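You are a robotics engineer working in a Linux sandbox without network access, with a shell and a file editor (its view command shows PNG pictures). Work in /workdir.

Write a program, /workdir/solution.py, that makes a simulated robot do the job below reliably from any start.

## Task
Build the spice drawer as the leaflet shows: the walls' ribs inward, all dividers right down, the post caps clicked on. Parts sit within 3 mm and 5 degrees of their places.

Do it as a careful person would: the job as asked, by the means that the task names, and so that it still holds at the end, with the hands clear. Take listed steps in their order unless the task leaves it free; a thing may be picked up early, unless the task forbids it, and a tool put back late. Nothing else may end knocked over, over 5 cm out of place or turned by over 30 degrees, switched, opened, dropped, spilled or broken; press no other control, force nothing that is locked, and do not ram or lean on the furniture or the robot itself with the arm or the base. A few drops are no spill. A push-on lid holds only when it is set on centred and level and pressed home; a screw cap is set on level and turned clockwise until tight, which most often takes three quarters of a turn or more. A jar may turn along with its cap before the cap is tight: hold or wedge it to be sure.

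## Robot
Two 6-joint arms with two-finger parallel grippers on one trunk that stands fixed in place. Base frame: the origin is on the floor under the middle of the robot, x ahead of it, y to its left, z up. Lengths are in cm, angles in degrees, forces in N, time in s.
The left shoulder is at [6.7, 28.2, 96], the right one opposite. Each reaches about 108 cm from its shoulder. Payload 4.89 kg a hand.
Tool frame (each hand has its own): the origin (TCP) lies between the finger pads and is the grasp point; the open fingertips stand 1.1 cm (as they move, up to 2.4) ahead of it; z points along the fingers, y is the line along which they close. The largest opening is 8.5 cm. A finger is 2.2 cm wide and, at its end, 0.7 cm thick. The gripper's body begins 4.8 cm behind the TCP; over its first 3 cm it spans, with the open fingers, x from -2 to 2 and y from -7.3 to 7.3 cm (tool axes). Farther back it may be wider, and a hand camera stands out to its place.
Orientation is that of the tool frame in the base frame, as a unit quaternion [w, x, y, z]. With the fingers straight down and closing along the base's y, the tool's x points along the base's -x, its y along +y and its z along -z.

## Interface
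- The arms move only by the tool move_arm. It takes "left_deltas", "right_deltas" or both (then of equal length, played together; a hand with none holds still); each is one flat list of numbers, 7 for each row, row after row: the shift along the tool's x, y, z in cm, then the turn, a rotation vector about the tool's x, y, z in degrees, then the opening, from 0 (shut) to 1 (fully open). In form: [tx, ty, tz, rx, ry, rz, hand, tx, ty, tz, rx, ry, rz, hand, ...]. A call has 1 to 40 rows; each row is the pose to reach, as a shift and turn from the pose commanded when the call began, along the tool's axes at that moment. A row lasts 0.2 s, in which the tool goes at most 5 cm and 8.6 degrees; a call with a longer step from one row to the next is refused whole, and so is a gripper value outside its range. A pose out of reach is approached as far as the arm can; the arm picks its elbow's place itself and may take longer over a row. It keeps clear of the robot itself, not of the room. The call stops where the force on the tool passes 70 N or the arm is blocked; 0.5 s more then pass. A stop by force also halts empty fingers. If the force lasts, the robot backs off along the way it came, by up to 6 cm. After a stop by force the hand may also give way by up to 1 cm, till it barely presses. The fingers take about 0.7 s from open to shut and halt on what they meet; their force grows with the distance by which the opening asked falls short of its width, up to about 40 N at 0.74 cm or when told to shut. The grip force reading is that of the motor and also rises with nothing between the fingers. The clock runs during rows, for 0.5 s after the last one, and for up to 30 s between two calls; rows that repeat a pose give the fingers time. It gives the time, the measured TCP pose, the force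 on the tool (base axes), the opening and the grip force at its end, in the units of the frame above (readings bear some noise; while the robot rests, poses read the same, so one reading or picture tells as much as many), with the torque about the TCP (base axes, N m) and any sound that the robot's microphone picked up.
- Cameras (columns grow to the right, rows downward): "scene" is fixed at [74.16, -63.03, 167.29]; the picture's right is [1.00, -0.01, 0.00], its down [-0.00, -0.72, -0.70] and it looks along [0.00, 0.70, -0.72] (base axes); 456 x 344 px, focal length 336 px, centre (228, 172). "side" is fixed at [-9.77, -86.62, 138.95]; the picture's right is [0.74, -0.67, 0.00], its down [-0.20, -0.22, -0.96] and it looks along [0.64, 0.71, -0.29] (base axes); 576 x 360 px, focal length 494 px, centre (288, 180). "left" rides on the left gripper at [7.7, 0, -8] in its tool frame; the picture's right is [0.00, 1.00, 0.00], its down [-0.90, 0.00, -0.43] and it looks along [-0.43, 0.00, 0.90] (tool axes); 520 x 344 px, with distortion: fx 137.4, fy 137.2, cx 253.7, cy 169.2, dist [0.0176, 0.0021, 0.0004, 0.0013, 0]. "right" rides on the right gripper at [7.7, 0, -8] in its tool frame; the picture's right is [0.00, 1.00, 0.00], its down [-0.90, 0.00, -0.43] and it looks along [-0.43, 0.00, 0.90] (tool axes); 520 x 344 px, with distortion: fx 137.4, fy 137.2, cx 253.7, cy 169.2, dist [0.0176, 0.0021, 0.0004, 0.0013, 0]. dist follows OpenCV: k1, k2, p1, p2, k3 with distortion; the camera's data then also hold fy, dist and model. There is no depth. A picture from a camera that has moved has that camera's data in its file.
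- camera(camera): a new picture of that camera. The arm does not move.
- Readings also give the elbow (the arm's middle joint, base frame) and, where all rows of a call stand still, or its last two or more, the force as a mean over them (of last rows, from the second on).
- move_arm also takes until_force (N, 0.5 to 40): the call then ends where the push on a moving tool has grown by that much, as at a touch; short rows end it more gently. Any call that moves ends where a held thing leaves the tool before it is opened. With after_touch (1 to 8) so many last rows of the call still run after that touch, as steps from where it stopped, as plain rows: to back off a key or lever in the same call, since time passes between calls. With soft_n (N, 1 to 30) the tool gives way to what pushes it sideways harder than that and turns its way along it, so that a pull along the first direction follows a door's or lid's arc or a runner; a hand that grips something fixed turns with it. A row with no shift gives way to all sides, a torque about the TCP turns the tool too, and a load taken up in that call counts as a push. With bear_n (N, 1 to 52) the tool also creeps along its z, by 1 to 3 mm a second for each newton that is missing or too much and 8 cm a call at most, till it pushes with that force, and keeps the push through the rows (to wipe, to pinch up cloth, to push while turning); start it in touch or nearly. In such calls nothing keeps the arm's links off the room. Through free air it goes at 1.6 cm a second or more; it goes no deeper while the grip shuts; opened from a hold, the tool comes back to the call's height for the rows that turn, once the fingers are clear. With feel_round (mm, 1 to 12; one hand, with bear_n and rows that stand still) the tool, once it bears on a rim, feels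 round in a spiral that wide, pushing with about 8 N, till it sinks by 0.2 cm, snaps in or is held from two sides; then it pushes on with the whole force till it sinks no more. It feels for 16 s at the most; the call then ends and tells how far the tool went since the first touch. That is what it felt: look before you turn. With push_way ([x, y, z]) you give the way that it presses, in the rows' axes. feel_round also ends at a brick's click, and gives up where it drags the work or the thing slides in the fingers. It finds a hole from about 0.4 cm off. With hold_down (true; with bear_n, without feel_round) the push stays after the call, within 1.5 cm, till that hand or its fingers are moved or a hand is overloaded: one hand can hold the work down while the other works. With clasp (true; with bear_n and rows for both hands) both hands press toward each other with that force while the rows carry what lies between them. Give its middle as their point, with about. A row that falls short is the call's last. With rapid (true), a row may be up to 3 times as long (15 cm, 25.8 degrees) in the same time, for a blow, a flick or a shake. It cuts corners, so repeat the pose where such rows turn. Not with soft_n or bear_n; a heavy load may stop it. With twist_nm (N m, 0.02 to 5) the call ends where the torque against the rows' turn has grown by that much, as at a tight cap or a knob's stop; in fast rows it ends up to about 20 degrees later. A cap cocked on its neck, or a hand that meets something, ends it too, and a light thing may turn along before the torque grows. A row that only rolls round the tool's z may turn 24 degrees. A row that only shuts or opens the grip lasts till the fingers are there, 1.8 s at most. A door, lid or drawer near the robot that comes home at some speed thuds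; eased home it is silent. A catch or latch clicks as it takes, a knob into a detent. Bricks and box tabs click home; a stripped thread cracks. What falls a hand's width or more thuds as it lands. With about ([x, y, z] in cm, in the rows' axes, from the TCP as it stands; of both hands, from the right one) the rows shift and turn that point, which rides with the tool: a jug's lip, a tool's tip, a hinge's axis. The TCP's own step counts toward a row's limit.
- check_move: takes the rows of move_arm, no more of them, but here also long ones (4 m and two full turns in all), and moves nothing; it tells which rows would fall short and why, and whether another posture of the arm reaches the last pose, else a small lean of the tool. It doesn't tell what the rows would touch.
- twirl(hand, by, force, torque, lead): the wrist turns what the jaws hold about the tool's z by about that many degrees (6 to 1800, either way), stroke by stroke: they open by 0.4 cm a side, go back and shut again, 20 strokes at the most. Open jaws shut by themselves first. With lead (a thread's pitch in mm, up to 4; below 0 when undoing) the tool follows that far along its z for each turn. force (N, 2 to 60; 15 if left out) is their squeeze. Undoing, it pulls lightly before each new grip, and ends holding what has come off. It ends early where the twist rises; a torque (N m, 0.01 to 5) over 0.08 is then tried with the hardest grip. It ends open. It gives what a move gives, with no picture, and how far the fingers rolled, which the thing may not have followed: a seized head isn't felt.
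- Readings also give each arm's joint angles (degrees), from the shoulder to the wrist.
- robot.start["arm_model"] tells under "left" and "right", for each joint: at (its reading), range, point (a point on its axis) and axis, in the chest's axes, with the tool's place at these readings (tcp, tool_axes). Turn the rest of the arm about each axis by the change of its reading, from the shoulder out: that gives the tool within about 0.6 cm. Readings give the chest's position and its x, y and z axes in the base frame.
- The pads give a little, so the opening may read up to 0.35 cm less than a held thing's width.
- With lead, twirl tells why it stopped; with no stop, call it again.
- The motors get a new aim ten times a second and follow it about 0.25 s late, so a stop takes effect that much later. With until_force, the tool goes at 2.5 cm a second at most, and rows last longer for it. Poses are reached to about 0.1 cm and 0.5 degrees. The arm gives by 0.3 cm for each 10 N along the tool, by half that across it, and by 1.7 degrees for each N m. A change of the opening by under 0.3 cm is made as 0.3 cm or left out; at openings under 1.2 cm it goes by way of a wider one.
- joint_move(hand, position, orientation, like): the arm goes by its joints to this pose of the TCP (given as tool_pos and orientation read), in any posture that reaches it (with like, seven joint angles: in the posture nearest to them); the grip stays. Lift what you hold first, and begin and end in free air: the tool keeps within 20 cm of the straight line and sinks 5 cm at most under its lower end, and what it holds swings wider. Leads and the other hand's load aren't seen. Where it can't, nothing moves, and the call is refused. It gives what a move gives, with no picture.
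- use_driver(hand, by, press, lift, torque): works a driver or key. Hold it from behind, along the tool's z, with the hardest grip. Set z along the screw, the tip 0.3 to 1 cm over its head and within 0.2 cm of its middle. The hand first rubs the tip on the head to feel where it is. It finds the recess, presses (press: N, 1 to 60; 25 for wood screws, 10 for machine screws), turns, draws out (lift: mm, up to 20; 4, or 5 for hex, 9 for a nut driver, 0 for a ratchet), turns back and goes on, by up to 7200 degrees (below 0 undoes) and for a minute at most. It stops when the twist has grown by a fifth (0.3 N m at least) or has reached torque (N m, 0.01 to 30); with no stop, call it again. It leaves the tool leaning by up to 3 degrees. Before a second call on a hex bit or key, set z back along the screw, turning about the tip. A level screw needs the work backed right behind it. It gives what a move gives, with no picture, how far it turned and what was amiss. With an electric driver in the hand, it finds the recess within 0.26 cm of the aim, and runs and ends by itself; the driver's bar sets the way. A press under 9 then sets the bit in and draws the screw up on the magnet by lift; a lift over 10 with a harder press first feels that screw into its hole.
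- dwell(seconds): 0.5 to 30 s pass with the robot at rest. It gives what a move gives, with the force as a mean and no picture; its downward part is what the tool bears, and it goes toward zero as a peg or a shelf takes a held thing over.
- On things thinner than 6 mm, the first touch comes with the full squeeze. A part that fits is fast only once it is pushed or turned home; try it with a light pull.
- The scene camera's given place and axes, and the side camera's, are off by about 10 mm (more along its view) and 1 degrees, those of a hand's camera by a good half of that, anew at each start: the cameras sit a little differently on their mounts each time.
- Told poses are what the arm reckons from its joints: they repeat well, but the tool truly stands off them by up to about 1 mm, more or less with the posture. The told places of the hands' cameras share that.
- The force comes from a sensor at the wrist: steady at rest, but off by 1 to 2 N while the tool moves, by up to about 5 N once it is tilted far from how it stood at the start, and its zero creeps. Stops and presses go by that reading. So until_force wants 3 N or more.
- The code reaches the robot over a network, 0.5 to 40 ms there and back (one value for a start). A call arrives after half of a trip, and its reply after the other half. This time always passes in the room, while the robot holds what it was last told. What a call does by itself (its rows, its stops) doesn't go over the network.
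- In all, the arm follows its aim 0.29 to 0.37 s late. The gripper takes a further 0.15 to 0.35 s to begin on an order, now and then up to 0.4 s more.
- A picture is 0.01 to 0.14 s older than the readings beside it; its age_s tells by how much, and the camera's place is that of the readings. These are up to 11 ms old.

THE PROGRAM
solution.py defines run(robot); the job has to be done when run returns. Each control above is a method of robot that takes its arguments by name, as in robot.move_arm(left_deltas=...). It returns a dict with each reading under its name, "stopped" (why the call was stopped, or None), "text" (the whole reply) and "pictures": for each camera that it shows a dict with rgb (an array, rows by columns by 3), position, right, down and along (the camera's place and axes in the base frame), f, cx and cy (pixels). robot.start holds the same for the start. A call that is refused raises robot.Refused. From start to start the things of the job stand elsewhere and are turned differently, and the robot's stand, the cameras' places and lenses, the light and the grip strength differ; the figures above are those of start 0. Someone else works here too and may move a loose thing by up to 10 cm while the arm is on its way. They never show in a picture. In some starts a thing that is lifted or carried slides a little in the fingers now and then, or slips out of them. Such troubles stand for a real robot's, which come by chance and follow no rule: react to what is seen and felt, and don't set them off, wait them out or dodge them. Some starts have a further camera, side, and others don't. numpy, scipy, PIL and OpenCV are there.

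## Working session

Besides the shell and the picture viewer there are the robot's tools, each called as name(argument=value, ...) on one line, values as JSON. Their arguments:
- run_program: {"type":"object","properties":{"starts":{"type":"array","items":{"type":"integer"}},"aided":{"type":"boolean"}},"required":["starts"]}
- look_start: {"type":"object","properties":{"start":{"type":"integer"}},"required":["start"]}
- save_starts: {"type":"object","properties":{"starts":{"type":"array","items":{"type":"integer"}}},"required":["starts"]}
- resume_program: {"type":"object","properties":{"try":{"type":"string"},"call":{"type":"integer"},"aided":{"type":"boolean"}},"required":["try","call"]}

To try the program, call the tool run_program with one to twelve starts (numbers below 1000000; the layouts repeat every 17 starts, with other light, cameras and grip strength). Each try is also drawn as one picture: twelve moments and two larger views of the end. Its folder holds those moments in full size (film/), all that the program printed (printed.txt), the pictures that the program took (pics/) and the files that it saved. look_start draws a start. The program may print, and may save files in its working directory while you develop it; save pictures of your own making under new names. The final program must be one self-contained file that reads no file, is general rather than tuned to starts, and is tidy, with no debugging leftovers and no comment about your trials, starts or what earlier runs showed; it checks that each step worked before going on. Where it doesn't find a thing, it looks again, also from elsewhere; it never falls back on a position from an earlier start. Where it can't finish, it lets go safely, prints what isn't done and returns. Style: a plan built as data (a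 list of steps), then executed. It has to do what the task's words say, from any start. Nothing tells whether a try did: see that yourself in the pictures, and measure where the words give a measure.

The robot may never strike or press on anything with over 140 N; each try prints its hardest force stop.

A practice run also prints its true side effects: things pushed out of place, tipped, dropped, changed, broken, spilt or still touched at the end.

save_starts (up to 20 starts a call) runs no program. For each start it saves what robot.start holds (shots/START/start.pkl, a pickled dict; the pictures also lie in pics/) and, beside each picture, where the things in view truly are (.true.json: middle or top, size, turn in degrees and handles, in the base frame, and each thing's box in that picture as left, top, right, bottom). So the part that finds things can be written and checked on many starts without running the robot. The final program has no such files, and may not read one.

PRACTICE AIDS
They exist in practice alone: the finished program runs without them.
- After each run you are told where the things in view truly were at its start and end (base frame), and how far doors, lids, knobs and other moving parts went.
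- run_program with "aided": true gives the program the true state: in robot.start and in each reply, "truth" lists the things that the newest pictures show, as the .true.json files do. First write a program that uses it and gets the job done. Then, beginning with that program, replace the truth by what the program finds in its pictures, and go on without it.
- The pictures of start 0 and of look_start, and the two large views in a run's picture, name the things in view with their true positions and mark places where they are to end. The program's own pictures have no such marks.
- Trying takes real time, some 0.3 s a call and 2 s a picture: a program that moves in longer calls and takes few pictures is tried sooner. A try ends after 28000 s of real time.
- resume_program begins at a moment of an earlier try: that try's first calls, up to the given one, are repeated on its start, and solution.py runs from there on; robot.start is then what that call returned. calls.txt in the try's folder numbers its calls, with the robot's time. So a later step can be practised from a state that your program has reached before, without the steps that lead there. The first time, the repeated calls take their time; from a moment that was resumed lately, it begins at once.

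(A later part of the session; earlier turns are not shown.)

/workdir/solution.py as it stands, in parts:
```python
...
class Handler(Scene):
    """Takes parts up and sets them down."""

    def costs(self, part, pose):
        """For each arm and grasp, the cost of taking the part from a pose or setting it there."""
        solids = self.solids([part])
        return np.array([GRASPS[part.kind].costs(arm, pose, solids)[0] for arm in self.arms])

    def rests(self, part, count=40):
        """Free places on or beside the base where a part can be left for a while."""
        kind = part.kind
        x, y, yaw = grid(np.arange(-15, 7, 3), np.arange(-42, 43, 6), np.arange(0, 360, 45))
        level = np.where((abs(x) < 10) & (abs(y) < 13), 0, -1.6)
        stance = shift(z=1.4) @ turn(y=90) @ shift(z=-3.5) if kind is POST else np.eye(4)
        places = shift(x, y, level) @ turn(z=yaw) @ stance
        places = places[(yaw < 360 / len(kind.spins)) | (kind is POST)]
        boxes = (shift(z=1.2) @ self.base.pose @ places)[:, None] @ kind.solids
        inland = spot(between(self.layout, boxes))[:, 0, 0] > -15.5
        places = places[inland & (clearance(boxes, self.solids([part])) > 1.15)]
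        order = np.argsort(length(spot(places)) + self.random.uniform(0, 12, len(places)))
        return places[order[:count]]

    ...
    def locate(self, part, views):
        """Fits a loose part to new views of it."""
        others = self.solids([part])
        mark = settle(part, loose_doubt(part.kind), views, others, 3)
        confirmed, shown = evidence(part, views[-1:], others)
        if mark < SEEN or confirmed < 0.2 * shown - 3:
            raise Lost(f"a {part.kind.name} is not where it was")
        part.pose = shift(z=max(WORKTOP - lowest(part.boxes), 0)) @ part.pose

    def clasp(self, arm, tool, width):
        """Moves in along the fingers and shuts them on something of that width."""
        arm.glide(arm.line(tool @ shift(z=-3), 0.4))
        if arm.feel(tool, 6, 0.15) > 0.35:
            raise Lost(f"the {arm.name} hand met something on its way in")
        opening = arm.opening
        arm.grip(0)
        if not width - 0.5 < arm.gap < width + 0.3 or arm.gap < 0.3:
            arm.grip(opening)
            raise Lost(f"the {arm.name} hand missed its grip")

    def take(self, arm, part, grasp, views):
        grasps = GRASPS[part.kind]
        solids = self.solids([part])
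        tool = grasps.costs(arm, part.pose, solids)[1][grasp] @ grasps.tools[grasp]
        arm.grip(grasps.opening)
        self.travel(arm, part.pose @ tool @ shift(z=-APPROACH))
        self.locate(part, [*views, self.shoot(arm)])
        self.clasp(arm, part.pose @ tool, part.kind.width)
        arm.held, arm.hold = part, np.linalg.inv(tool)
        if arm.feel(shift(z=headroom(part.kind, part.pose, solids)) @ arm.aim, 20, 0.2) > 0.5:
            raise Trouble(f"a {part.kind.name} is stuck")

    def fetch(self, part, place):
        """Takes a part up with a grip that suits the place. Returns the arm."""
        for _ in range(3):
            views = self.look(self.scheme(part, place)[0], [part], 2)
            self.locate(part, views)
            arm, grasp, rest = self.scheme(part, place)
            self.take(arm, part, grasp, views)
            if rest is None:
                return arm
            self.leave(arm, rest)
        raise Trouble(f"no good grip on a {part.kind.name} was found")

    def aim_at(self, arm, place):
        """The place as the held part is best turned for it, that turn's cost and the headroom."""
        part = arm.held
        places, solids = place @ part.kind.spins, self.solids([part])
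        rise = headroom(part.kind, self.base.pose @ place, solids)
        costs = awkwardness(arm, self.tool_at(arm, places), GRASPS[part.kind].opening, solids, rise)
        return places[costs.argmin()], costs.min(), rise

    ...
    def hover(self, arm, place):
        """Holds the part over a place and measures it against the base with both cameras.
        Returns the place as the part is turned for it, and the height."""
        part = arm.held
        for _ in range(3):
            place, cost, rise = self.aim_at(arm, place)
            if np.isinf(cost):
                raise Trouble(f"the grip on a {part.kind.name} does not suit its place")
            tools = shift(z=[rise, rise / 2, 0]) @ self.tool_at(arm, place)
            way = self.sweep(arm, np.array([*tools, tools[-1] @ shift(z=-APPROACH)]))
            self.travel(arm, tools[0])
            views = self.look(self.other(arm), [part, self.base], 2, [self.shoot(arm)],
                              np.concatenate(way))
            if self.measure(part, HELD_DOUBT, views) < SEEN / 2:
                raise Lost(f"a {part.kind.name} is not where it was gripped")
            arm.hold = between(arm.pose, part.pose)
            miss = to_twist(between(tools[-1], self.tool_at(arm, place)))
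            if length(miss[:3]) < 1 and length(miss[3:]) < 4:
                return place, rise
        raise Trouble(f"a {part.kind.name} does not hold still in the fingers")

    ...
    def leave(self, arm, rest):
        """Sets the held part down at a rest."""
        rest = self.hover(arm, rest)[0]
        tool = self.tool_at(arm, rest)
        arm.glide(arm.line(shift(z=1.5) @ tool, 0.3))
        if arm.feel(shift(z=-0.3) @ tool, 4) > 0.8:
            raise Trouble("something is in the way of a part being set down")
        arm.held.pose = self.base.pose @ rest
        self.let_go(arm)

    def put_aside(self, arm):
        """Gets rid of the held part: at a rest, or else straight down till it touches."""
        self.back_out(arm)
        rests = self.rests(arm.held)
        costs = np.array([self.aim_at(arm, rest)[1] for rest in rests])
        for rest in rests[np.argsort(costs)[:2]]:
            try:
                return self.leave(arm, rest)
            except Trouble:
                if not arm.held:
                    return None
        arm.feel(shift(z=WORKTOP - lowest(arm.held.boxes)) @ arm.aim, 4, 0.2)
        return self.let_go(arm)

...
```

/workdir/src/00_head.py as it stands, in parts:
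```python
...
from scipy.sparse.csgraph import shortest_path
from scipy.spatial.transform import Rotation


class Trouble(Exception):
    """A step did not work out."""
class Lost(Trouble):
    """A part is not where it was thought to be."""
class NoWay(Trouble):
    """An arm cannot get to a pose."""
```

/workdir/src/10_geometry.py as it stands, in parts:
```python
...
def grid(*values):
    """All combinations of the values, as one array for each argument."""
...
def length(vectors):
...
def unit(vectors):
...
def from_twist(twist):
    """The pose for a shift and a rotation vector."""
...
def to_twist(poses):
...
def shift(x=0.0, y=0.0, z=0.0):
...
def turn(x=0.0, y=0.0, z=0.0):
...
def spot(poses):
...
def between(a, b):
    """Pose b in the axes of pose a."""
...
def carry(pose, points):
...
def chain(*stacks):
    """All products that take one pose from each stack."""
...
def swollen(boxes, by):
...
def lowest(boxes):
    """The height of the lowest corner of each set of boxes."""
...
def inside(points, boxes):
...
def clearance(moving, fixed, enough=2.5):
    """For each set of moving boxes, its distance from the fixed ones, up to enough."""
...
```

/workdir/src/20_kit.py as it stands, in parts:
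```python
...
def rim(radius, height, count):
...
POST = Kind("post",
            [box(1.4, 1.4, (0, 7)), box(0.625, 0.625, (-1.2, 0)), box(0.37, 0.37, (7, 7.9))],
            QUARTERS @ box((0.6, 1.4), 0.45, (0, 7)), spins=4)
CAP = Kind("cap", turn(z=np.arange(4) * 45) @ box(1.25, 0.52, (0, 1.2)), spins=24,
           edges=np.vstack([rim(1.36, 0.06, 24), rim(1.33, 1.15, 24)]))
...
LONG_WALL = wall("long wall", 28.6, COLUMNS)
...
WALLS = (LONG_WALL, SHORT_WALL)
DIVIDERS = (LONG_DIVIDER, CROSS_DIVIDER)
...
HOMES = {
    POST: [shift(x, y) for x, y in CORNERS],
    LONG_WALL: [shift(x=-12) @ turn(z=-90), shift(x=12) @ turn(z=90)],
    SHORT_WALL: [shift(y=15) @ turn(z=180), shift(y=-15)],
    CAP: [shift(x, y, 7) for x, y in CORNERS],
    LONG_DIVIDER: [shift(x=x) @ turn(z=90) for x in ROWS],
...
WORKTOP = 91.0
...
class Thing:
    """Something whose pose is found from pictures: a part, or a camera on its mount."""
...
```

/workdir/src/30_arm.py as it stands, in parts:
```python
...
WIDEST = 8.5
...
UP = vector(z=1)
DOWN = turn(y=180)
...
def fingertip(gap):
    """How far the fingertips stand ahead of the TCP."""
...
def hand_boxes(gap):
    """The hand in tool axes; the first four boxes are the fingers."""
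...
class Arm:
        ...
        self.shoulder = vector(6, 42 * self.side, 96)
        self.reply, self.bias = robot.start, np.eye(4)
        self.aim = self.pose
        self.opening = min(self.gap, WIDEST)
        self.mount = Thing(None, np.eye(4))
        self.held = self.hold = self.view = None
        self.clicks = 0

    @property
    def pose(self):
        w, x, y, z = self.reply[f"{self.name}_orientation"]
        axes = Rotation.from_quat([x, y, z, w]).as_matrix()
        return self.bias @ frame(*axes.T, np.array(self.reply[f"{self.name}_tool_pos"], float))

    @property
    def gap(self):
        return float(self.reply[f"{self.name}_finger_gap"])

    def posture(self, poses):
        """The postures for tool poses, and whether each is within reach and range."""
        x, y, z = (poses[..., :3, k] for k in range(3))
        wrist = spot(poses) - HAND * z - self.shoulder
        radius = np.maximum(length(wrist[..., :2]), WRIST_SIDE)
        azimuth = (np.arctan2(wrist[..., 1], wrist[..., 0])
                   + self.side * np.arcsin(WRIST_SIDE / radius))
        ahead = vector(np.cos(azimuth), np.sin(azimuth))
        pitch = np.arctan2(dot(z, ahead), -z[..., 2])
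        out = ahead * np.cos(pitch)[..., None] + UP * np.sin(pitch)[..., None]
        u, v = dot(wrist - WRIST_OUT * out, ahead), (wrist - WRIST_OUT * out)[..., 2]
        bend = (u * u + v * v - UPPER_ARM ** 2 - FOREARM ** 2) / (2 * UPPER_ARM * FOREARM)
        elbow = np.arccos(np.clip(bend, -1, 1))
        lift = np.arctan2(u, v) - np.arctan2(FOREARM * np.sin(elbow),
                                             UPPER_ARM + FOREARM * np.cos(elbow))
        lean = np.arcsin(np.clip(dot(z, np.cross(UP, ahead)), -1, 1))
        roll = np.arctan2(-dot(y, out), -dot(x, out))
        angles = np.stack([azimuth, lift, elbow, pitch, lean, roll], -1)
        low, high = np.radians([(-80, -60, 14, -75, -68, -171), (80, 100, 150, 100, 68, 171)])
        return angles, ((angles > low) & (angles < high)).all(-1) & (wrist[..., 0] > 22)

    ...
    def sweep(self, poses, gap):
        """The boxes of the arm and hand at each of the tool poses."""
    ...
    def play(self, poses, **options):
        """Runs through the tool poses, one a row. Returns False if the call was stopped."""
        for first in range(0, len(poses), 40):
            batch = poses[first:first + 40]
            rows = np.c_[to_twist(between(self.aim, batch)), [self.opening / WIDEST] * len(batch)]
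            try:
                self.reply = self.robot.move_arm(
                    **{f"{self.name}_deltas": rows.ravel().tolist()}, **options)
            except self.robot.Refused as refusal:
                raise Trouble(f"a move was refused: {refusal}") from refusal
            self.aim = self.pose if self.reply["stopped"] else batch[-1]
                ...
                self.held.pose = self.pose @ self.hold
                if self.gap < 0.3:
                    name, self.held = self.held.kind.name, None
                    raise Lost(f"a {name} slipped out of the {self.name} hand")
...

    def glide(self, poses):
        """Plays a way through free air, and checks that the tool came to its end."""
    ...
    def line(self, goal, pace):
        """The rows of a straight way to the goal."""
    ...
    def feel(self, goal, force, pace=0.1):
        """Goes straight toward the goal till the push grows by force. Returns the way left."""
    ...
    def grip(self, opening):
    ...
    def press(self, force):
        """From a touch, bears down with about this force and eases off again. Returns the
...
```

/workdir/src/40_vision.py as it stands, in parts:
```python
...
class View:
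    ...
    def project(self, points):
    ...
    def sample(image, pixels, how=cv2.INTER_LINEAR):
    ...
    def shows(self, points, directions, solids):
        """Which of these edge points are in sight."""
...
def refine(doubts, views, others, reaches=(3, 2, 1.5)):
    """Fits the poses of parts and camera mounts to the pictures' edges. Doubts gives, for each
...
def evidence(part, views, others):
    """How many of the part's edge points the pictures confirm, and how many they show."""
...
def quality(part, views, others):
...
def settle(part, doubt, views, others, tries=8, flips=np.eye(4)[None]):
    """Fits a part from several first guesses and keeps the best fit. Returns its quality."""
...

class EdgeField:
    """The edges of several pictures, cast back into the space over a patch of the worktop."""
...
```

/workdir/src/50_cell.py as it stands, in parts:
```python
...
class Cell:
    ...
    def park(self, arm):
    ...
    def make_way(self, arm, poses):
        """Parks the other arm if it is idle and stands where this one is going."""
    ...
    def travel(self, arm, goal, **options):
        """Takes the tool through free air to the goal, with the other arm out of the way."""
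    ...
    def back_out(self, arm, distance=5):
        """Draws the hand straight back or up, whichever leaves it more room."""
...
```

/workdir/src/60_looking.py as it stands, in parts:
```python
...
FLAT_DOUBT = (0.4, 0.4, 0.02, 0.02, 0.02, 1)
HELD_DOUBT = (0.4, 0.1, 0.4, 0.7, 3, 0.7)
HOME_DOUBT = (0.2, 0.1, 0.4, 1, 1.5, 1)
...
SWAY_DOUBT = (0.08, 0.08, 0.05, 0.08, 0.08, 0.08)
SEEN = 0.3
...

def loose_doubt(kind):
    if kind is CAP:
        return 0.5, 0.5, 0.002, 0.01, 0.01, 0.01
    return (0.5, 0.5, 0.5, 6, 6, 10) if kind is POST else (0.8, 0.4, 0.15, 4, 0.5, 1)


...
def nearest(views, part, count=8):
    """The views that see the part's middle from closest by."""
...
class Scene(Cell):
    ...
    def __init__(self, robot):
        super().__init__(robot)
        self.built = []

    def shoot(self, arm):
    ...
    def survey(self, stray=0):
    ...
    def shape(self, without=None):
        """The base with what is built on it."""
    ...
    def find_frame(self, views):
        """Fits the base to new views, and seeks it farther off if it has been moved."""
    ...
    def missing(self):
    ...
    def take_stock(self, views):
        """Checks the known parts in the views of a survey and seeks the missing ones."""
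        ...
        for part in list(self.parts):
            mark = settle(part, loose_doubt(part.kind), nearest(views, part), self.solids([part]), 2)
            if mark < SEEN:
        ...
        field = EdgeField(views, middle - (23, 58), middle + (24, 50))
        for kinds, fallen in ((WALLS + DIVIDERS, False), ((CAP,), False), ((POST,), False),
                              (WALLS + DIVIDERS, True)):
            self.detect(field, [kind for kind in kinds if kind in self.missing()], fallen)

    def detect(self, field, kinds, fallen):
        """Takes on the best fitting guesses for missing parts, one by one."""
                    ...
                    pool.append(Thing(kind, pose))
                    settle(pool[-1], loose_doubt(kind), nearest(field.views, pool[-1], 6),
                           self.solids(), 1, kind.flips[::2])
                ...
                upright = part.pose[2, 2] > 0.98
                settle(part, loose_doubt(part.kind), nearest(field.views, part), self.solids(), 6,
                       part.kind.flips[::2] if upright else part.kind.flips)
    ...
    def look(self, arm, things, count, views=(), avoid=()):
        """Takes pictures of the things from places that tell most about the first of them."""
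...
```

```bash
cd /workdir; cp -r src v/src_012; python - <<'E'
import re
def sub(f,a,b,n=1):
    s=open(f).read(); assert s.count(a)>=1,(f,a); open(f,'w').write(s.replace(a,b) if n==0 else s.replace(a,b,n))
sub('src/00_head.py','from scipy.spatial.transform import Rotation\n','from scipy.spatial.transform import Rotation\nfrom scipy.special import expit\n')
sub('src/30_arm.py','''                if self.gap < 0.3:
                    name,''','''                if self.gap < 0.3 or "left the tool" in str(self.reply["stopped"]):
                    name,''')
sub('src/30_arm.py','''    def posture(self, poses):''','''    @property
    def pitch(self):
        """By how much a load on one end of the held part turns it off its aim."""
        return to_twist(between(self.aim @ self.hold, self.pose @ self.hold))[4]

    def posture(self, poses):''')
E
cat > src/65_grasping.py <<'E'
# ---------------------------------------------------------------------------------- grasping

APPROACH = 5.5


def headroom(kind, pose, solids):
    """How far a part has to rise from a pose to be clear of the solids."""
    rises = np.arange(2.5, 10.1, 0.5)
    clear = clearance(shift(z=rises)[:, None] @ pose @ kind.solids, solids) > 0.95
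    return rises[np.argmax(clear)]


def awkwardness(arm, tools, opening, solids, rise):
    """For each tool pose, how hard it is to come in along the fingers and to rise from there."""
    ways = [*(tools @ shift(z=-back) for back in np.linspace(0, APPROACH, 4)),
            *(shift(z=up) @ tools for up in np.linspace(rise, 0, 3, endpoint=False))]
    angles, reached = arm.posture(np.array(ways))
    cost = np.where(reached.all(0), 8 * np.maximum(0.65 - angles[..., 2].min(0), 0), np.inf)
    margins = np.r_[[0.5] * 4, [0] * 8, [0.3] * 4][:, None, None]
    for way in ways:
        left = np.isfinite(cost)
        if left.any():
            room = clearance(swollen(arm.sweep(way[left], opening), margins), solids, 0.5)
            cost[left] += np.where(room > 0.1, 0.2 / np.maximum(room, 0.1) - 0.4, np.inf)
    return cost


def pinches(x, z, tilt, width, push=0):
    """Tool poses that bring the fingertips, shut on a width along y, to points of the xz plane."""
    return shift(x, 0, z) @ turn(y=tilt) @ DOWN @ shift(z=push - fingertip(width))


class Grasps:
    """Tool poses, in a part's axes, that grip it by one width, and what speaks against each."""

    def __init__(self, kind, width, sides, tools, flaws):
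        self.kind, self.width, self.opening = kind, width, width + 1
        self.tools = chain(sides, tools)
        self.flaws = np.resize(flaws, len(self.tools))

    def costs(self, arm, pose, solids):
        """For each grasp, its cost with the part at a pose and the best spin of the part."""
        spins = self.kind.spins
        costs = awkwardness(arm, chain(pose, spins, self.tools), self.opening,
                            np.concatenate([solids, pose @ self.kind.solids]),
                            headroom(self.kind, pose, solids)).reshape(len(spins), -1)
        return costs.min(0), spins[costs.argmin(0)]


def building_grasps(kind):
    """The grasps by which a part can be built in."""
    if kind is POST:
        z, push, tilt = grid((5.8, 4.9, 4, 3, 2, 1.2, 0.4), (1, 0.3, -0.45), range(-120, 121, 15))
        x, flaws = 0, abs(tilt) / 60 + (1 - push) ** 2 + abs(z - 4.5) / 4
    elif kind is CAP:
        tilt, lift = grid(range(-48, 49, 6), (0.3, 0.55))
        x, push = -np.sin(np.radians(tilt)), 0
        z, flaws = lift + 1.1 * abs(x), abs(tilt) / 30 + 6 * (lift - 0.3)
    else:
        x, depth, tilt = grid(np.arange(-3, 4) * 2.91, (2.9, 1.8), range(-48, 49, 8))
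        z, push = kind.height - depth, 0
        flaws = abs(tilt) / 30 + (x / 5.8) ** 2 + 2.9 - depth
    return Grasps(kind, kind.width, kind.flips[::2], pinches(x, z, tilt, kind.width, push), flaws)


def rescue_grasps(kind):
    """Further sets of grasps, by which a fallen part is taken up for the other hand."""
    usual = GRASPS[kind]
    upturned = Grasps(kind, kind.width, kind.flips[1], usual.tools, usual.flaws)
    if kind is POST:
        return [usual, upturned]
    if kind is CAP:
        tilt = np.r_[-120:-59:15, 60:121:15]
        by_rim = Grasps(kind, kind.width, np.eye(4), pinches(0, 0.6, tilt, kind.width, 0.4), 1)
        return [usual, upturned, by_rim]
    x, tilt = grid(np.arange(-5, 6) * 2.1, range(-45, 46, 15))
    flaws = abs(tilt) / 20 + (x / 6) ** 2
    by_brim = Grasps(kind, kind.width, chain(kind.flips[:2], turn(z=[0, 180])),
                     pinches(x, kind.height - 1.2, tilt, kind.width), flaws + 2)
    sides = chain(shift(z=kind.height / 2), turn(x=[90, -90]), turn(z=[0, 180]))
    z = 0.13 - kind.width / 2 + 1.1 * abs(np.sin(np.radians(tilt)))
    by_edges = Grasps(kind, kind.height, sides, pinches(x, z, tilt, kind.height), flaws)
    return [usual, upturned, by_brim, by_edges]


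GRASPS = {kind: building_grasps(kind) for kind in HOMES}
RESCUES = {kind: rescue_grasps(kind) for kind in HOMES}
E
cat > src/70_handling.py <<'E'
# ---------------------------------------------------------------------------------- handling
# A place is a pose in the base's axes.

AWKWARD = 6
SWINGS = turn(y=[-15, -11, -7, -4, 4, 7, 11, 15])


class Handler(Scene):
    """Takes parts up and sets them down."""

    def costs(self, part, pose, grasps=None):
        """For each arm and grasp, the cost of taking the part from a pose or setting it there."""
        grasps, solids = grasps or GRASPS[part.kind], self.solids([part])
        return np.array([grasps.costs(arm, pose, solids)[0] for arm in self.arms])

    def rests(self, part, count=40):
        """Free places on or beside the base where a part can be left for a while."""
        kind = part.kind
        x, y, yaw = grid(np.arange(-15, 7, 3), np.arange(-42, 43, 6), np.arange(0, 360, 45))
        level = np.where((abs(x) < 10) & (abs(y) < 13), 0, -1.6)
        stance = shift(z=1.4) @ turn(y=90) @ shift(z=-3.5) if kind is POST else np.eye(4)
        places = shift(x, y, level) @ turn(z=yaw) @ stance
        places = places[(yaw < 360 / len(kind.spins)) | (kind is POST)]
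        boxes = (shift(z=1.2) @ self.base.pose @ places)[:, None] @ kind.solids
        inland = spot(between(self.layout, boxes))[:, 0, 0] > -15.5
        places = places[inland & (clearance(boxes, self.solids([part])) > 1.15)]
        order = np.argsort(length(spot(places)) + self.random.uniform(0, 12, len(places)))
        return places[order[:count]]

    def scheme(self, part, place):
        """The arm, set of grasps and grasp that take a part up for a place, and the rest that
        it needs on the way for a new grip, if any."""
        grasps = GRASPS[part.kind]
        taking = self.costs(part, part.pose) + grasps.flaws
        setting = self.costs(part, self.base.pose @ place)
        options = [(taking + setting, grasps, None)]
        if options[0][0].min() > AWKWARD and np.isfinite(taking.min()):
            for rest in self.rests(part):
                resting = self.costs(part, self.base.pose @ rest)
                onward = (resting + grasps.flaws + setting).min() + 2
                options.append((taking + resting + onward, grasps, rest))
        if all(np.isinf(costs.min()) for costs, *_ in options):
            onward = np.minimum(setting.min(1, keepdims=True), AWKWARD)[::-1]
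            options = [(self.costs(part, part.pose, grasps) + grasps.flaws + onward, grasps, None)
                       for grasps in RESCUES[part.kind]]
        costs, grasps, rest = min(options, key=lambda option: option[0].min())
        if np.isinf(costs.min()):
            raise Lost(f"no hand can take a {part.kind.name} from where it lies")
        arm, grasp = np.unravel_index(costs.argmin(), costs.shape)
        return self.arms[arm], grasps, grasp, rest

    def locate(self, part, views):
        """Fits a loose part to new views of it."""
        others = self.solids([part])
        mark = settle(part, loose_doubt(part), views, others, 3)
        confirmed, shown = evidence(part, views[-1:], others)
        if mark < SEEN or confirmed < 0.2 * shown - 3:
            raise Lost(f"a {part.kind.name} is not where it was")
        part.pose = shift(z=max(WORKTOP - lowest(part.boxes), 0)) @ part.pose

    def inspect(self, arm, part, count=2, avoid=()):
        """Looks closely at a loose part to find its pose and which way up it is."""
        views = self.look(arm, [part], count, avoid=avoid)
        if part.kind is not CAP and not stands(part):
            settle(part, loose_doubt(part), views, self.solids([part]), 2, part.kind.flips)
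        self.locate(part, views)
        if part.kind is CAP and upturned(part, views, self.solids([part])):
            part.pose = part.pose @ CAP.flips[1]
        return views

    def clasp(self, arm, tool, width):
        """Moves in along the fingers and shuts them on something of that width."""
        arm.glide(arm.line(tool @ shift(z=-3), 0.4))
        if arm.feel(tool, 6, 0.15) > 0.35:
            raise Lost(f"the {arm.name} hand met something on its way in")
        opening = arm.opening
        arm.grip(0)
        if not max(width - 0.5, 0.3) < arm.gap < width + 0.3:
            arm.grip(opening)
            raise Lost(f"the {arm.name} hand missed its grip")

    def seize(self, arm, part, grasps, tool, views):
        """Grips a part with the tool at a pose in the part's axes."""
        arm.grip(grasps.opening)
        self.travel(arm, part.pose @ tool @ shift(z=-APPROACH))
        self.locate(part, [*views, self.shoot(arm)])
        self.clasp(arm, part.pose @ tool, grasps.width)
        arm.held, arm.hold = part, np.linalg.inv(tool)

    def take(self, arm, part, grasps, grasp, views):
        solids = self.solids([part])
        spin = grasps.costs(arm, part.pose, solids)[1][grasp]
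        self.seize(arm, part, grasps, spin @ grasps.tools[grasp], views)
        if arm.feel(shift(z=headroom(part.kind, part.pose, solids)) @ arm.aim, 20, 0.2) > 0.5:
            raise Trouble(f"a {part.kind.name} is stuck")

    def meeting(self, giver, place):
        """A tool pose at which the other hand can take the held part over for a place, and that
        hand's pose in the part's axes."""
        part, taker = giver.held, self.other(giver)
        grasps = GRASPS[part.kind]
        tools = chain(part.kind.spins, grasps.tools)
        setting = grasps.costs(taker, self.base.pose @ place, self.solids([part]))[0]
        costs = np.resize(np.minimum(setting, 2 * AWKWARD) + grasps.flaws, len(tools))
        way = shift(z=np.linspace(0, -APPROACH, 3))
        hands = tools[:, None] @ chain(way, hand_boxes(grasps.opening))
        room = clearance(hands, np.linalg.inv(giver.hold) @ hand_boxes(giver.gap))
        costs += np.where(room > 0.2, 1 / np.maximum(room, 0.2), np.inf)

        middles = self.random.uniform((-13, -10, 11), (-3, 10, 24), (6000, 3))
        turns = Rotation.random(len(middles), 0).as_rotvec(degrees=True)
        poses = self.layout @ from_twist(np.c_[middles, turns]) @ shift(z=-part.kind.height / 2)
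        poses = poses[giver.posture(poses @ np.linalg.inv(giver.hold))[1]]
        for tool in tools[np.argsort(costs)[:min(12, np.isfinite(costs).sum())]]:
            giving, taking = poses @ np.linalg.inv(giver.hold), poses[:, None] @ tool @ way
            angles, reached = taker.posture(taking)
            strain = length(np.c_[angles[:, 0, 3:], giver.posture(giving)[0][:, 3:]]
                            * (1, 1, 0.3, 1, 1, 0.3)) + 0.03 * poses[:, 2, 3]
            for k in np.flatnonzero(reached.all(1))[np.argsort(strain[reached.all(1)])[:30]]:
                links = taker.sweep(taking[k], grasps.opening)[:, :4]
                if min(self.room(giver, giving[k, None], alone=True).min(),
                       self.room(taker, taking[k], alone=True).min(),
                       clearance(links, giver.sweep(giving[k, None], giver.gap)[0]).min()) > 2:
                    return giving[k], tool
        raise NoWay(f"the hands cannot meet to pass a {part.kind.name}")

    def hand_over(self, giver, place):
        """Passes the held part to the other hand, in a grip for the place. Returns that arm."""
        part, taker = giver.held, self.other(giver)
        for _ in range(3):
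            pose, tool = self.meeting(giver, place)
            self.park(taker)
            self.travel(giver, pose)
            views = self.inspect(taker, part, 3, giver.boxes())
            before, giver.hold = giver.hold, between(giver.pose, part.pose)
            if length(to_twist(between(before, giver.hold))[3:]) < 15:
                self.seize(taker, part, GRASPS[part.kind], tool, views)
                self.let_go(giver)
                self.park(giver)
                return taker
        raise Trouble(f"it is not clear which way up a {part.kind.name} is")

    def fetch(self, part, place):
        """Takes a part up with a grip that suits the place. Returns the arm."""
        self.sought = part
        for _ in range(4):
            views = self.inspect(self.scheme(part, place)[0], part)
            arm, grasps, grasp, rest = self.scheme(part, place)
            self.take(arm, part, grasps, grasp, views)
            if rest is not None:
                self.leave(arm, rest)
                continue
            if grasps is not GRASPS[part.kind] or np.isinf(self.aim_at(arm, place)[1]):
                arm = self.hand_over(arm, place)
            if np.isfinite(self.aim_at(arm, place)[1]):
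                return arm
            self.put_aside(arm)
        raise Trouble(f"no good grip on a {part.kind.name} was found")

    def aim_at(self, arm, place):
        """The place as the held part is best turned for it, that turn's cost and the headroom."""
        part = arm.held
        places, solids = place @ part.kind.spins, self.solids([part])
        rise = headroom(part.kind, self.base.pose @ place, solids)
        costs = awkwardness(arm, self.tool_at(arm, places), GRASPS[part.kind].opening, solids, rise)
        return places[costs.argmin()], costs.min(), rise

    def tool_at(self, arm, place):
        return self.base.pose @ place @ np.linalg.inv(arm.hold)

    def hover(self, arm, place):
        """Holds the part over a place and measures it against the base with both cameras.
        Returns the place as the part is turned for it, and the height."""
        part = arm.held
        for _ in range(3):
            place, cost, rise = self.aim_at(arm, place)
            if np.isinf(cost):
                raise Trouble(f"the grip on a {part.kind.name} does not suit its place")
            tools = shift(z=[rise, rise / 2, 0]) @ self.tool_at(arm, place)
            way = self.sweep(arm, np.array([*tools, tools[-1] @ shift(z=-APPROACH)]))
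            self.travel(arm, tools[0])
            views = self.look(self.other(arm), [part, self.base], 2, [self.shoot(arm)],
                              np.concatenate(way))
            swings = between(arm.hold, shift(z=1) @ SWINGS @ shift(z=-1) @ arm.hold)
            if self.measure(part, HELD_DOUBT, views, swings) < SEEN / 2:
                raise Lost(f"a {part.kind.name} is not where it was gripped")
            arm.hold = between(arm.pose, part.pose)
            miss = to_twist(between(tools[-1], self.tool_at(arm, place)))
            if length(miss[:3]) < 1 and length(miss[3:]) < 4:
                return place, rise
        raise Trouble(f"a {part.kind.name} does not hold still in the fingers")

    def measure(self, part, doubt, views, swings=np.eye(4)[None]):
        """Fits a part and the base together, so that their offset comes out precisely. A poor
        fit is tried again from farther off. Returns the quality of the part's fit."""
        self.find_frame(views)
        rival, others = Thing(part.kind, part.pose), self.solids([part])
        mark = settle(part, doubt, views, others, 5)
        if mark < SEEN and settle(rival, np.multiply(doubt, 2), views, others, 5, swings) > 1.3 * mark:
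            part.pose = rival.pose
        doubts = {part: doubt, self.base: FLAT_DOUBT}
        for view in views[1:]:
            view.mount = Thing(None, view.mount.pose)
            doubts[view.mount] = SWAY_DOUBT
        refine(doubts, views, self.solids([part, self.base]), (2, 1.5, 1.5))
        return quality(part, views, self.solids([part]))

    def let_go(self, arm):
        arm.held = None
        arm.grip(min(arm.gap + 1, WIDEST))
        arm.feel(arm.aim @ shift(z=-APPROACH), 10, 0.3)

    def leave(self, arm, rest):
        """Sets the held part down at a rest."""
        rest = self.hover(arm, rest)[0]
        tool = self.tool_at(arm, rest)
        arm.glide(arm.line(shift(z=1.5) @ tool, 0.3))
        if arm.feel(shift(z=-0.3) @ tool, 4) > 0.8:
            raise Trouble("something is in the way of a part being set down")
        arm.held.pose = self.base.pose @ rest
        self.let_go(arm)

    def put_aside(self, arm):
        """Gets rid of the held part: at a rest, or else straight down till it touches."""
        rests = self.rests(arm.held)
        costs = np.array([self.aim_at(arm, rest)[1] for rest in rests])
        for rest in rests[np.argsort(costs)[:2]]:
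            try:
                return self.leave(arm, rest)
            except Trouble:
                if not arm.held:
                    raise
        arm.feel(shift(z=WORKTOP - lowest(arm.held.boxes)) @ arm.aim, 4, 0.2)
        return self.let_go(arm)

    def free_hands(self):
        for arm in self.arms:
            if arm.held or arm.aim[2, 3] < WORKTOP + 18:
                self.back_out(arm)
        for arm in self.arms:
            if arm.held:
                self.put_aside(arm)
        for arm in sorted(self.arms, key=lambda arm: -arm.aim[2, 3]):
            self.park(arm)
E
cat > src/75_building.py <<'E'
# ---------------------------------------------------------------------------------- building

# How far a home may truly lie from where it is seen: along the part, across it, and askew,
# which is across at its +x end and the opposite way at its -x end.
OFFSETS = np.vstack([(0, 0, 0), np.random.default_rng(0).normal(0, (0.14, 0.08, 0.05), (500, 3))])

# The heights at which the ends of a plate have just passed the tops of the posts, walls and
# ribs, and those at which a caught end would show at the latest.
ENTERED = (6.5, 4.5)
STAGES = (6.5, 5.5, 4.5, 3.5)

# Poses of the shut hand over a point that it presses on, with the lowest edge of its tips there.
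TAMPS = chain(turn(z=np.arange(0, 360, 30)),
              [turn(y=tilt) @ shift(x=-np.sign(tilt)) for tilt in range(-45, 46, 15)],
              DOWN @ shift(z=-fingertip(0)))


def chances(end):
    """For each offset tried and each true one, the chance that an end of a part goes in;
    end 0 stands for both."""
    if end == 0:
        return chances(1) * chances(-1)
    along, across, askew = np.moveaxis(OFFSETS[:, None] - OFFSETS, -1, 0)
    return expit((0.12 - end * along) / 0.03) * expit((0.09 - abs(across + end * askew)) / 0.02)


class Builder(Handler):
    """Puts the drawer together."""

    def assign(self, kind, numbers):
        """The loose part and the home that are easiest to pair, with a view to the others.
        Parts that lie on the base or on top of something go first."""
        parts = [part for part in self.parts if part.kind is kind]
        if not parts:
            raise Lost(f"a {kind.name} is missing")
        taking = np.array([self.costs(part, part.pose) for part in parts]) + GRASPS[kind].flaws
        setting = np.array([self.costs(parts[0], self.base.pose @ HOMES[kind][number])
                            for number in numbers])
        costs = np.minimum((taking[:, None] + setting).min((2, 3)),
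                           np.minimum(taking.min((1, 2)), 20)[:, None] + 2 * AWKWARD)
        costs[[self.in_the_way(part) for part in parts]] -= 100
        i, j = min(zip(*linear_sum_assignment(costs)), key=costs.__getitem__)
        return parts[i], numbers[j]

    def in_the_way(self, part):
        below = shift(z=-np.arange(0.6, 10))[:, None] @ part.boxes
        others = [other.boxes for other in (self.base, *self.parts) if other is not part]
        return clearance(below, np.concatenate(others)).min() < -0.3

    def lower(self, arm, tool, height):
        """Lowers the held part from a height over a tool pose. Returns None once it is down,
        else the height at which it was blocked and the end that caught, if that is felt."""
        arm.glide(arm.line(shift(z=height) @ tool, 0.1))
        free = arm.pitch
        for stage in [stage for stage in STAGES if stage < height and arm.held.kind.width < 1]:
            left = arm.feel(shift(z=stage) @ tool, 8)
            if arm.reply["stopped"]:
                return stage + left, 0
            if abs(arm.pitch - free) > 0.35:
                return stage + 0.5 if stage in ENTERED else np.inf, np.sign(free - arm.pitch)
        left = arm.feel(shift(z=-0.3) @ tool, 8) - 0.3
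        return (left, 0) if left > 0.35 else None

    def insert(self, arm, home):
        """Lowers the held part into its home; where it is blocked, tries the likeliest offsets."""
        kind = arm.held.kind
        for _ in range(3):
            place, rise = self.hover(arm, home)
            height, offset, belief = rise - 0.5, 0, np.ones(len(OFFSETS))
            for _ in range(8):
                along, across, askew = OFFSETS[offset]
                jog = shift(along, across) @ turn(z=np.degrees(2 * askew / max(kind.length, 6)))
                tool = self.tool_at(arm, place @ jog)
                block = self.lower(arm, tool, height)
                if block is None:
                    return place
                height, end = block[0] + 0.5, block[1]
                if height > rise:
                    break
                arm.feel(shift(z=height) @ tool, 15)
                belief *= 1 - chances(end)[offset]
                offset = np.argmax(chances(0) @ belief)
            arm.feel(shift(z=rise) @ tool, 15)
        raise Trouble(f"a {kind.name} does not go in")

    def tamp(self, part, home):
        """Presses on the top of a part with shut fingers, and checks that it is right down."""
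        kind = part.kind
        for x in (-0.25 * kind.length, 0.25 * kind.length) if kind.width < 1 else (0,):
            crown = shift(x, 0, kind.top)
            tools, solids = shift(z=0.6) @ part.pose @ crown @ TAMPS, self.solids()
            costs = np.array([awkwardness(arm, tools, 0, solids, 3) + 6 * (1 + tools[:, 2, 2])
                              for arm in self.arms])
            if np.isinf(costs.min()):
                raise Trouble(f"no hand can press on a {kind.name}")
            arm, best = np.unravel_index(costs.argmin(), costs.shape)
            arm, level = self.arms[arm], (self.base.pose @ home @ crown @ TAMPS[best])[2, 3]
            arm.grip(0)
            self.travel(arm, shift(z=3) @ tools[best])
            arm.feel(shift(z=level - tools[best][2, 3] - 0.5) @ tools[best], 4)
            height = arm.press(55 if kind is CAP else 20)[2, 3] - level
            arm.glide(arm.line(shift(z=3) @ tools[best], 0.3))
            if not -0.5 < height < 0.25:
                raise Trouble(f"a {kind.name} does not go right down")

    def astray(self, part, place):
        """How far a part's edges are from their place at the most, sideways and upward."""
        points = part.kind.edges[:, :3]
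        offsets = carry(part.pose, points) - carry(self.base.pose @ place, points)
        return length(offsets[:, :2]).max(), offsets[:, 2].max()

    def confirm(self, arm, part, place):
        """Looks whether a part that was let go is in its place, and presses it down if need be."""
        other = self.other(arm)
        views = self.look(other, [part, self.base], 1, [self.shoot(arm), self.shoot(other)])
        mark = self.measure(part, HOME_DOUBT, views)
        aside, above = self.astray(part, place)
        if mark < SEEN / 2 or aside > 0.8:
            raise Lost(f"a {part.kind.name} is not in its place")
        if above > 0.25 or part.kind is CAP:
            self.tamp(part, place)

    def install(self, kind, numbers):
        """Builds in a part of this kind at each of these homes."""
        while todo := [number for number in numbers if (kind, number) not in self.built]:
            part, number = self.assign(kind, todo)
            arm = self.fetch(part, HOMES[kind][number])
            clicks = arm.clicks
            place = self.insert(arm, HOMES[kind][number])
            arm.press(35 if kind is CAP else 8)
            self.let_go(arm)
            part.pose = self.base.pose @ place
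            if kind is not CAP or arm.clicks == clicks:
                self.confirm(arm, part, place)
            self.parts.remove(part)
            self.built.append((kind, number))
            self.base.kind = self.shape()

    def stage_caps(self):
        """Puts the caps that lie behind or before the base onto it."""
        for cap in [part for part in self.parts if part.kind is CAP]:
            x, y, _ = spot(between(self.base.pose, cap.pose))
            if abs(x) > 14 and abs(y) < 21:
                spots = shift(x=-5, y=np.sign(y) * np.array([5, -5, 0]))
                boxes = (shift(z=3) @ self.base.pose @ spots)[:, None] @ swollen(CAP.solids, 1)
                rest = spots[np.argmax(clearance(boxes, self.solids([self.base]), 3))]
                self.leave(self.fetch(cap, rest), rest)

    def slide(self, distance):
        """Moves the frame by its near wall till it is that much nearer than it was laid out."""
        goal = self.layout @ shift(x=-min(distance, max(self.layout[0, 3] - 71.5, 0)))
        grasps, wall = GRASPS[LONG_WALL], HOMES[LONG_WALL][0]
        costs = np.array([sum(grasps.costs(arm, pose @ wall, self.solids([self.base]))[0]
                              for pose in (self.base.pose, goal)) for arm in self.arms])
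        costs += 5 * grasps.flaws
        arm, grasp = np.unravel_index(costs.argmin(), costs.shape)
        arm, handle = self.arms[arm], wall @ grasps.tools[grasp]
        arm.grip(grasps.opening)
        self.travel(arm, self.base.pose @ handle @ shift(z=-APPROACH))
        self.find_frame([self.shoot(arm)])
        self.make_way(arm, (goal @ handle)[None])
        self.clasp(arm, self.base.pose @ handle, LONG_WALL.width)
        arm.feel(goal @ handle, 25, 0.1)
        motion = arm.pose @ np.linalg.inv(self.base.pose @ handle)
        for part in self.parts:
            if inside(spot(shift(z=-1) @ part.pose)[None], self.base.boxes[:1])[0]:
                part.pose = motion @ part.pose
        self.base.pose = self.base.pose @ from_twist(
            to_twist(between(self.base.pose, motion @ self.base.pose)) * (1, 1, 0, 0, 0, 1))
        self.let_go(arm)
        self.find_frame([self.shoot(arm)])
        if length(spot(self.base.pose) - spot(goal)) > 0.8:
            raise Trouble("the frame did not follow the hand")

    def review(self, views):
        """Checks the parts that are built in. Returns those that have left their homes."""
        strays = []
        for kind, number in self.built:
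            home = HOMES[kind][number]
            part, rival = (Thing(kind, self.base.pose @ home) for _ in range(2))
            others = np.concatenate([self.solids([self.base]),
                                     self.base.pose @ self.shape((kind, number)).solids])
            near = nearest(views, part)
            mark = settle(part, HOME_DOUBT, near, others, 2)
            better = settle(rival, (0.8, 0.8, 0.8, 3, 3, 3), near, others, 8)
            self.note(kind, number, mark, better, self.astray(part, home), self.astray(rival, home))
        return strays

    def note(self, *a):
        pass

    def recover(self, stray):
        """Frees the hands and looks round afresh."""
        if self.sought in self.parts and not any(arm.held for arm in self.arms):
            self.parts.remove(self.sought)
        self.free_hands()
        if self.parts or self.built:
            views = self.survey(stray)
            self.take_stock(views)
            self.review(views)

    def attempt(self, action, *details, tries=10):
        """Carries out a step of the plan; after trouble, recovers and goes on with it."""
        for number in range(tries):
            try:
                if number:
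                    self.recover(stray=number > 1)
                return action(self, *details)
            except Trouble:
                if number == tries - 1:
                    raise
E
python - <<'E'
def sub(f,a,b,n=1):
    s=open(f).read(); assert s.count(a)>=1,(f,a); open(f,'w').write(s.replace(a,b) if n==0 else s.replace(a,b,n))
f='/workdir/src/60_looking.py'
sub(f,'''def loose_doubt(kind):
    if kind is CAP:
        return 0.5, 0.5, 0.002, 0.01, 0.01, 0.01
    return (0.5, 0.5, 0.5, 6, 6, 10) if kind is POST else (0.8, 0.4, 0.15, 4, 0.5, 1)
''','''def stands(part):
    """Whether a part stands straight on the worktop, on the base or in a rack."""
    return abs(part.pose[2, 2]) > 0.98 and lowest(part.boxes) < WORKTOP + 1.9


def loose_doubt(part):
    if part.kind is POST:
        return 0.5, 0.5, 0.5, 6, 6, 10
    if part.kind is CAP:
        return (0.5, 0.5, 0.002, 0.01, 0.01, 0.01) if stands(part) else (0.5, 0.5, 0.5, 8, 8, 0.01)
    return (0.8, 0.4, 0.15, 4, 0.5, 1) if stands(part) else (0.8, 0.5, 0.5, 5, 2, 2)
''')
sub(f,'''    if kind is CAP:
        return [resting([0, 1.6], 0, np.eye(4))]
    if kind is POST:
''','''    if kind is CAP and not fallen:
        return [resting([0, 1.6], 0, np.eye(4))]
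    if kind is CAP:
        return [resting([2.5, 8.9], 0, np.eye(4)),
                resting([0, 1.6], np.arange(0, 180, 15), turn(y=90)),
                resting([0, 1.6], np.arange(0, 360, 20), turn(y=[35, 60]))]
    if kind is POST and fallen:
        return [resting([2.5, 5.6, 7.6], np.arange(0, 180, 9), turn(y=90)),
                resting([0, 1.6, 4.5], np.arange(0, 360, 12), turn(y=[45, 60, 75]))]
    if kind is POST:
''')
sub(f,'''        self.built = []
''','''        self.built, self.sought = [], None
''')
sub(f,'mark = settle(part, loose_doubt(part.kind), nearest(views, part), self.solids([part]), 2)','mark = settle(part, loose_doubt(part), nearest(views, part), self.solids([part]), 2)')
sub(f,'''        for kinds, fallen in ((WALLS + DIVIDERS, False), ((CAP,), False), ((POST,), False),
                              (WALLS + DIVIDERS, True)):
            self.detect(field, [kind for kind in kinds if kind in self.missing()], fallen)
''','''        for fallen in (False, True):
            for kinds in (WALLS + DIVIDERS, [CAP], [POST]):
                self.detect(field, [kind for kind in kinds if kind in self.missing()], fallen)
''')
sub(f,'settle(pool[-1], loose_doubt(kind),','settle(pool[-1], loose_doubt(pool[-1]),')
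sub(f,'settle(part, loose_doubt(part.kind), nearest(field.views, part), self.solids(), 6,','settle(part, loose_doubt(part), nearest(field.views, part), self.solids(), 6,')
sub('/workdir/src/40_vision.py','''class EdgeField:''','''def upturned(cap, views, others):
    """Whether the dark hole shows on the face of a cap that is taken for its top."""
    vote = 0
    for view in views:
        facing = unit(spot(view.pose) - cap.middle) @ cap.pose[:3, 2]
        hole, ring = (carry(cap.pose, rim(radius, 1.22 * (facing > 0), 12)[:, :3])
                      for radius in (0.15, 0.85))
        if abs(facing) > 0.45 and view.shows(hole, 0 * UP, others).all():
            inner, outer = view.sample(view.image, view.project(np.array([hole, ring]))).mean(-1)
            vote += facing * (0.72 - inner.mean() / max(np.median(outer), 1))
    return vote > 0


class EdgeField:''')
E
cat dev/t_mock.py | head -80
```

```text
__name__='x'; exec(open('/workdir/dev/t_plan.py').read())
import traceback
class Mock:
    Refused=KeyError
    def __init__(s,n):
        s.start=pickle.load(open(f'/workdir/shots/{n}/start.pkl','rb')); s.T={a:Arm(s,a).pose for a in('left','right')}; s.t=0; s.B=None; s.width=0
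    def move_arm(s,**k):
        a='left' if 'left_deltas' in k else 'right'; r=np.array(k[a+'_deltas']).reshape(-1,7); P=s.T[a]@from_twist(r[:,:6])
        d=to_twist(between(np.array([s.T[a],*P[:-1]]),P)); assert length(d[:,:3]).max()<5 and length(d[:,3:]).max()<8.6,d
        s.T[a]=P[-1]; s.t+=.2*len(r)+.5; q=Rotation.from_matrix(P[-1][:3,:3]).as_quat()
        return {a+'_tool_pos':spot(P[-1]),a+'_orientation':np.roll(q,1),a+'_finger_gap':r[-1,6]*8.5 or s.width,'stopped':None,'clock':s.t,'text':'heard: snap'}
    def camera(s,camera):
        p=dict(s.start['pictures'][camera]); C=s.T[camera]@CAMERA
        p.update(right=C[:3,0],down=C[:3,1],along=C[:3,2],position=spot(C)); return {'pictures':{camera:p}}
class MB(Builder):
    def get_bearings(s):
        S=scene(s.n); s.base,s.layout,s.fixed,s.parts=S.base,S.layout,S.fixed,S.parts
        for p in s.parts: p.pose=shift(z=max(91-lowest(p.boxes),0))@p.pose
        for a in s.arms: s.park(a); s.shoot(a)
    def locate(s,*a): pass
    def measure(s,part,doubt,views):
        if len(views)<2: s.notes.append(f'1view:{part.kind.name}')
        return 1
    def find_frame(s,*a): pass
    def clasp(s,arm,tool,width): s.robot.width=width; super().clasp(arm,tool,width)
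    def route(s,arm,goal,count):
        t=time.time(); r=super().route(arm,goal,count); s.rt+=time.time()-t
        if r is not None: s.counts[count]=s.counts.get(count,0)+1
        elif count>0: s.counts[-count]=s.counts.get(-count,0)+1
        return r
for arg in sys.argv[1:]:
    n,seed=map(int,(arg+':0').split(':')[:2]); B=MB(Mock(n)); B.n=n; B.random=np.random.default_rng(seed); B.notes=[]; B.counts={}; B.rt=0; t=time.time()
    try:
        for w,a,*d in PLAN: getattr(B,a.__name__)(*d)
    except Trouble as e:
        B.notes.append(f'FAIL {w}: {e} {[f.name for f in traceback.extract_tb(e.__traceback__)][1:]}')
        tb=e.__traceback__
        while tb.tb_next: tb=tb.tb_next
        L=tb.tb_frame.f_locals
        if 'goal' in L and 'arm' in L: B.notes.append(f"from {spot(L['arm'].aim)} to {spot(L['goal'])} room {B.room(L['arm'],np.array([L['arm'].aim,L['goal']]))} alone {B.room(L['arm'],np.array([L['arm'].aim,L['goal']]),True)} other {spot(B.other(L['arm']).aim)}")
    print(arg,'robot',round(B.robot.t),'cpu',round(time.time()-t),'route',round(B.rt),B.counts,B.notes,flush=True)
```

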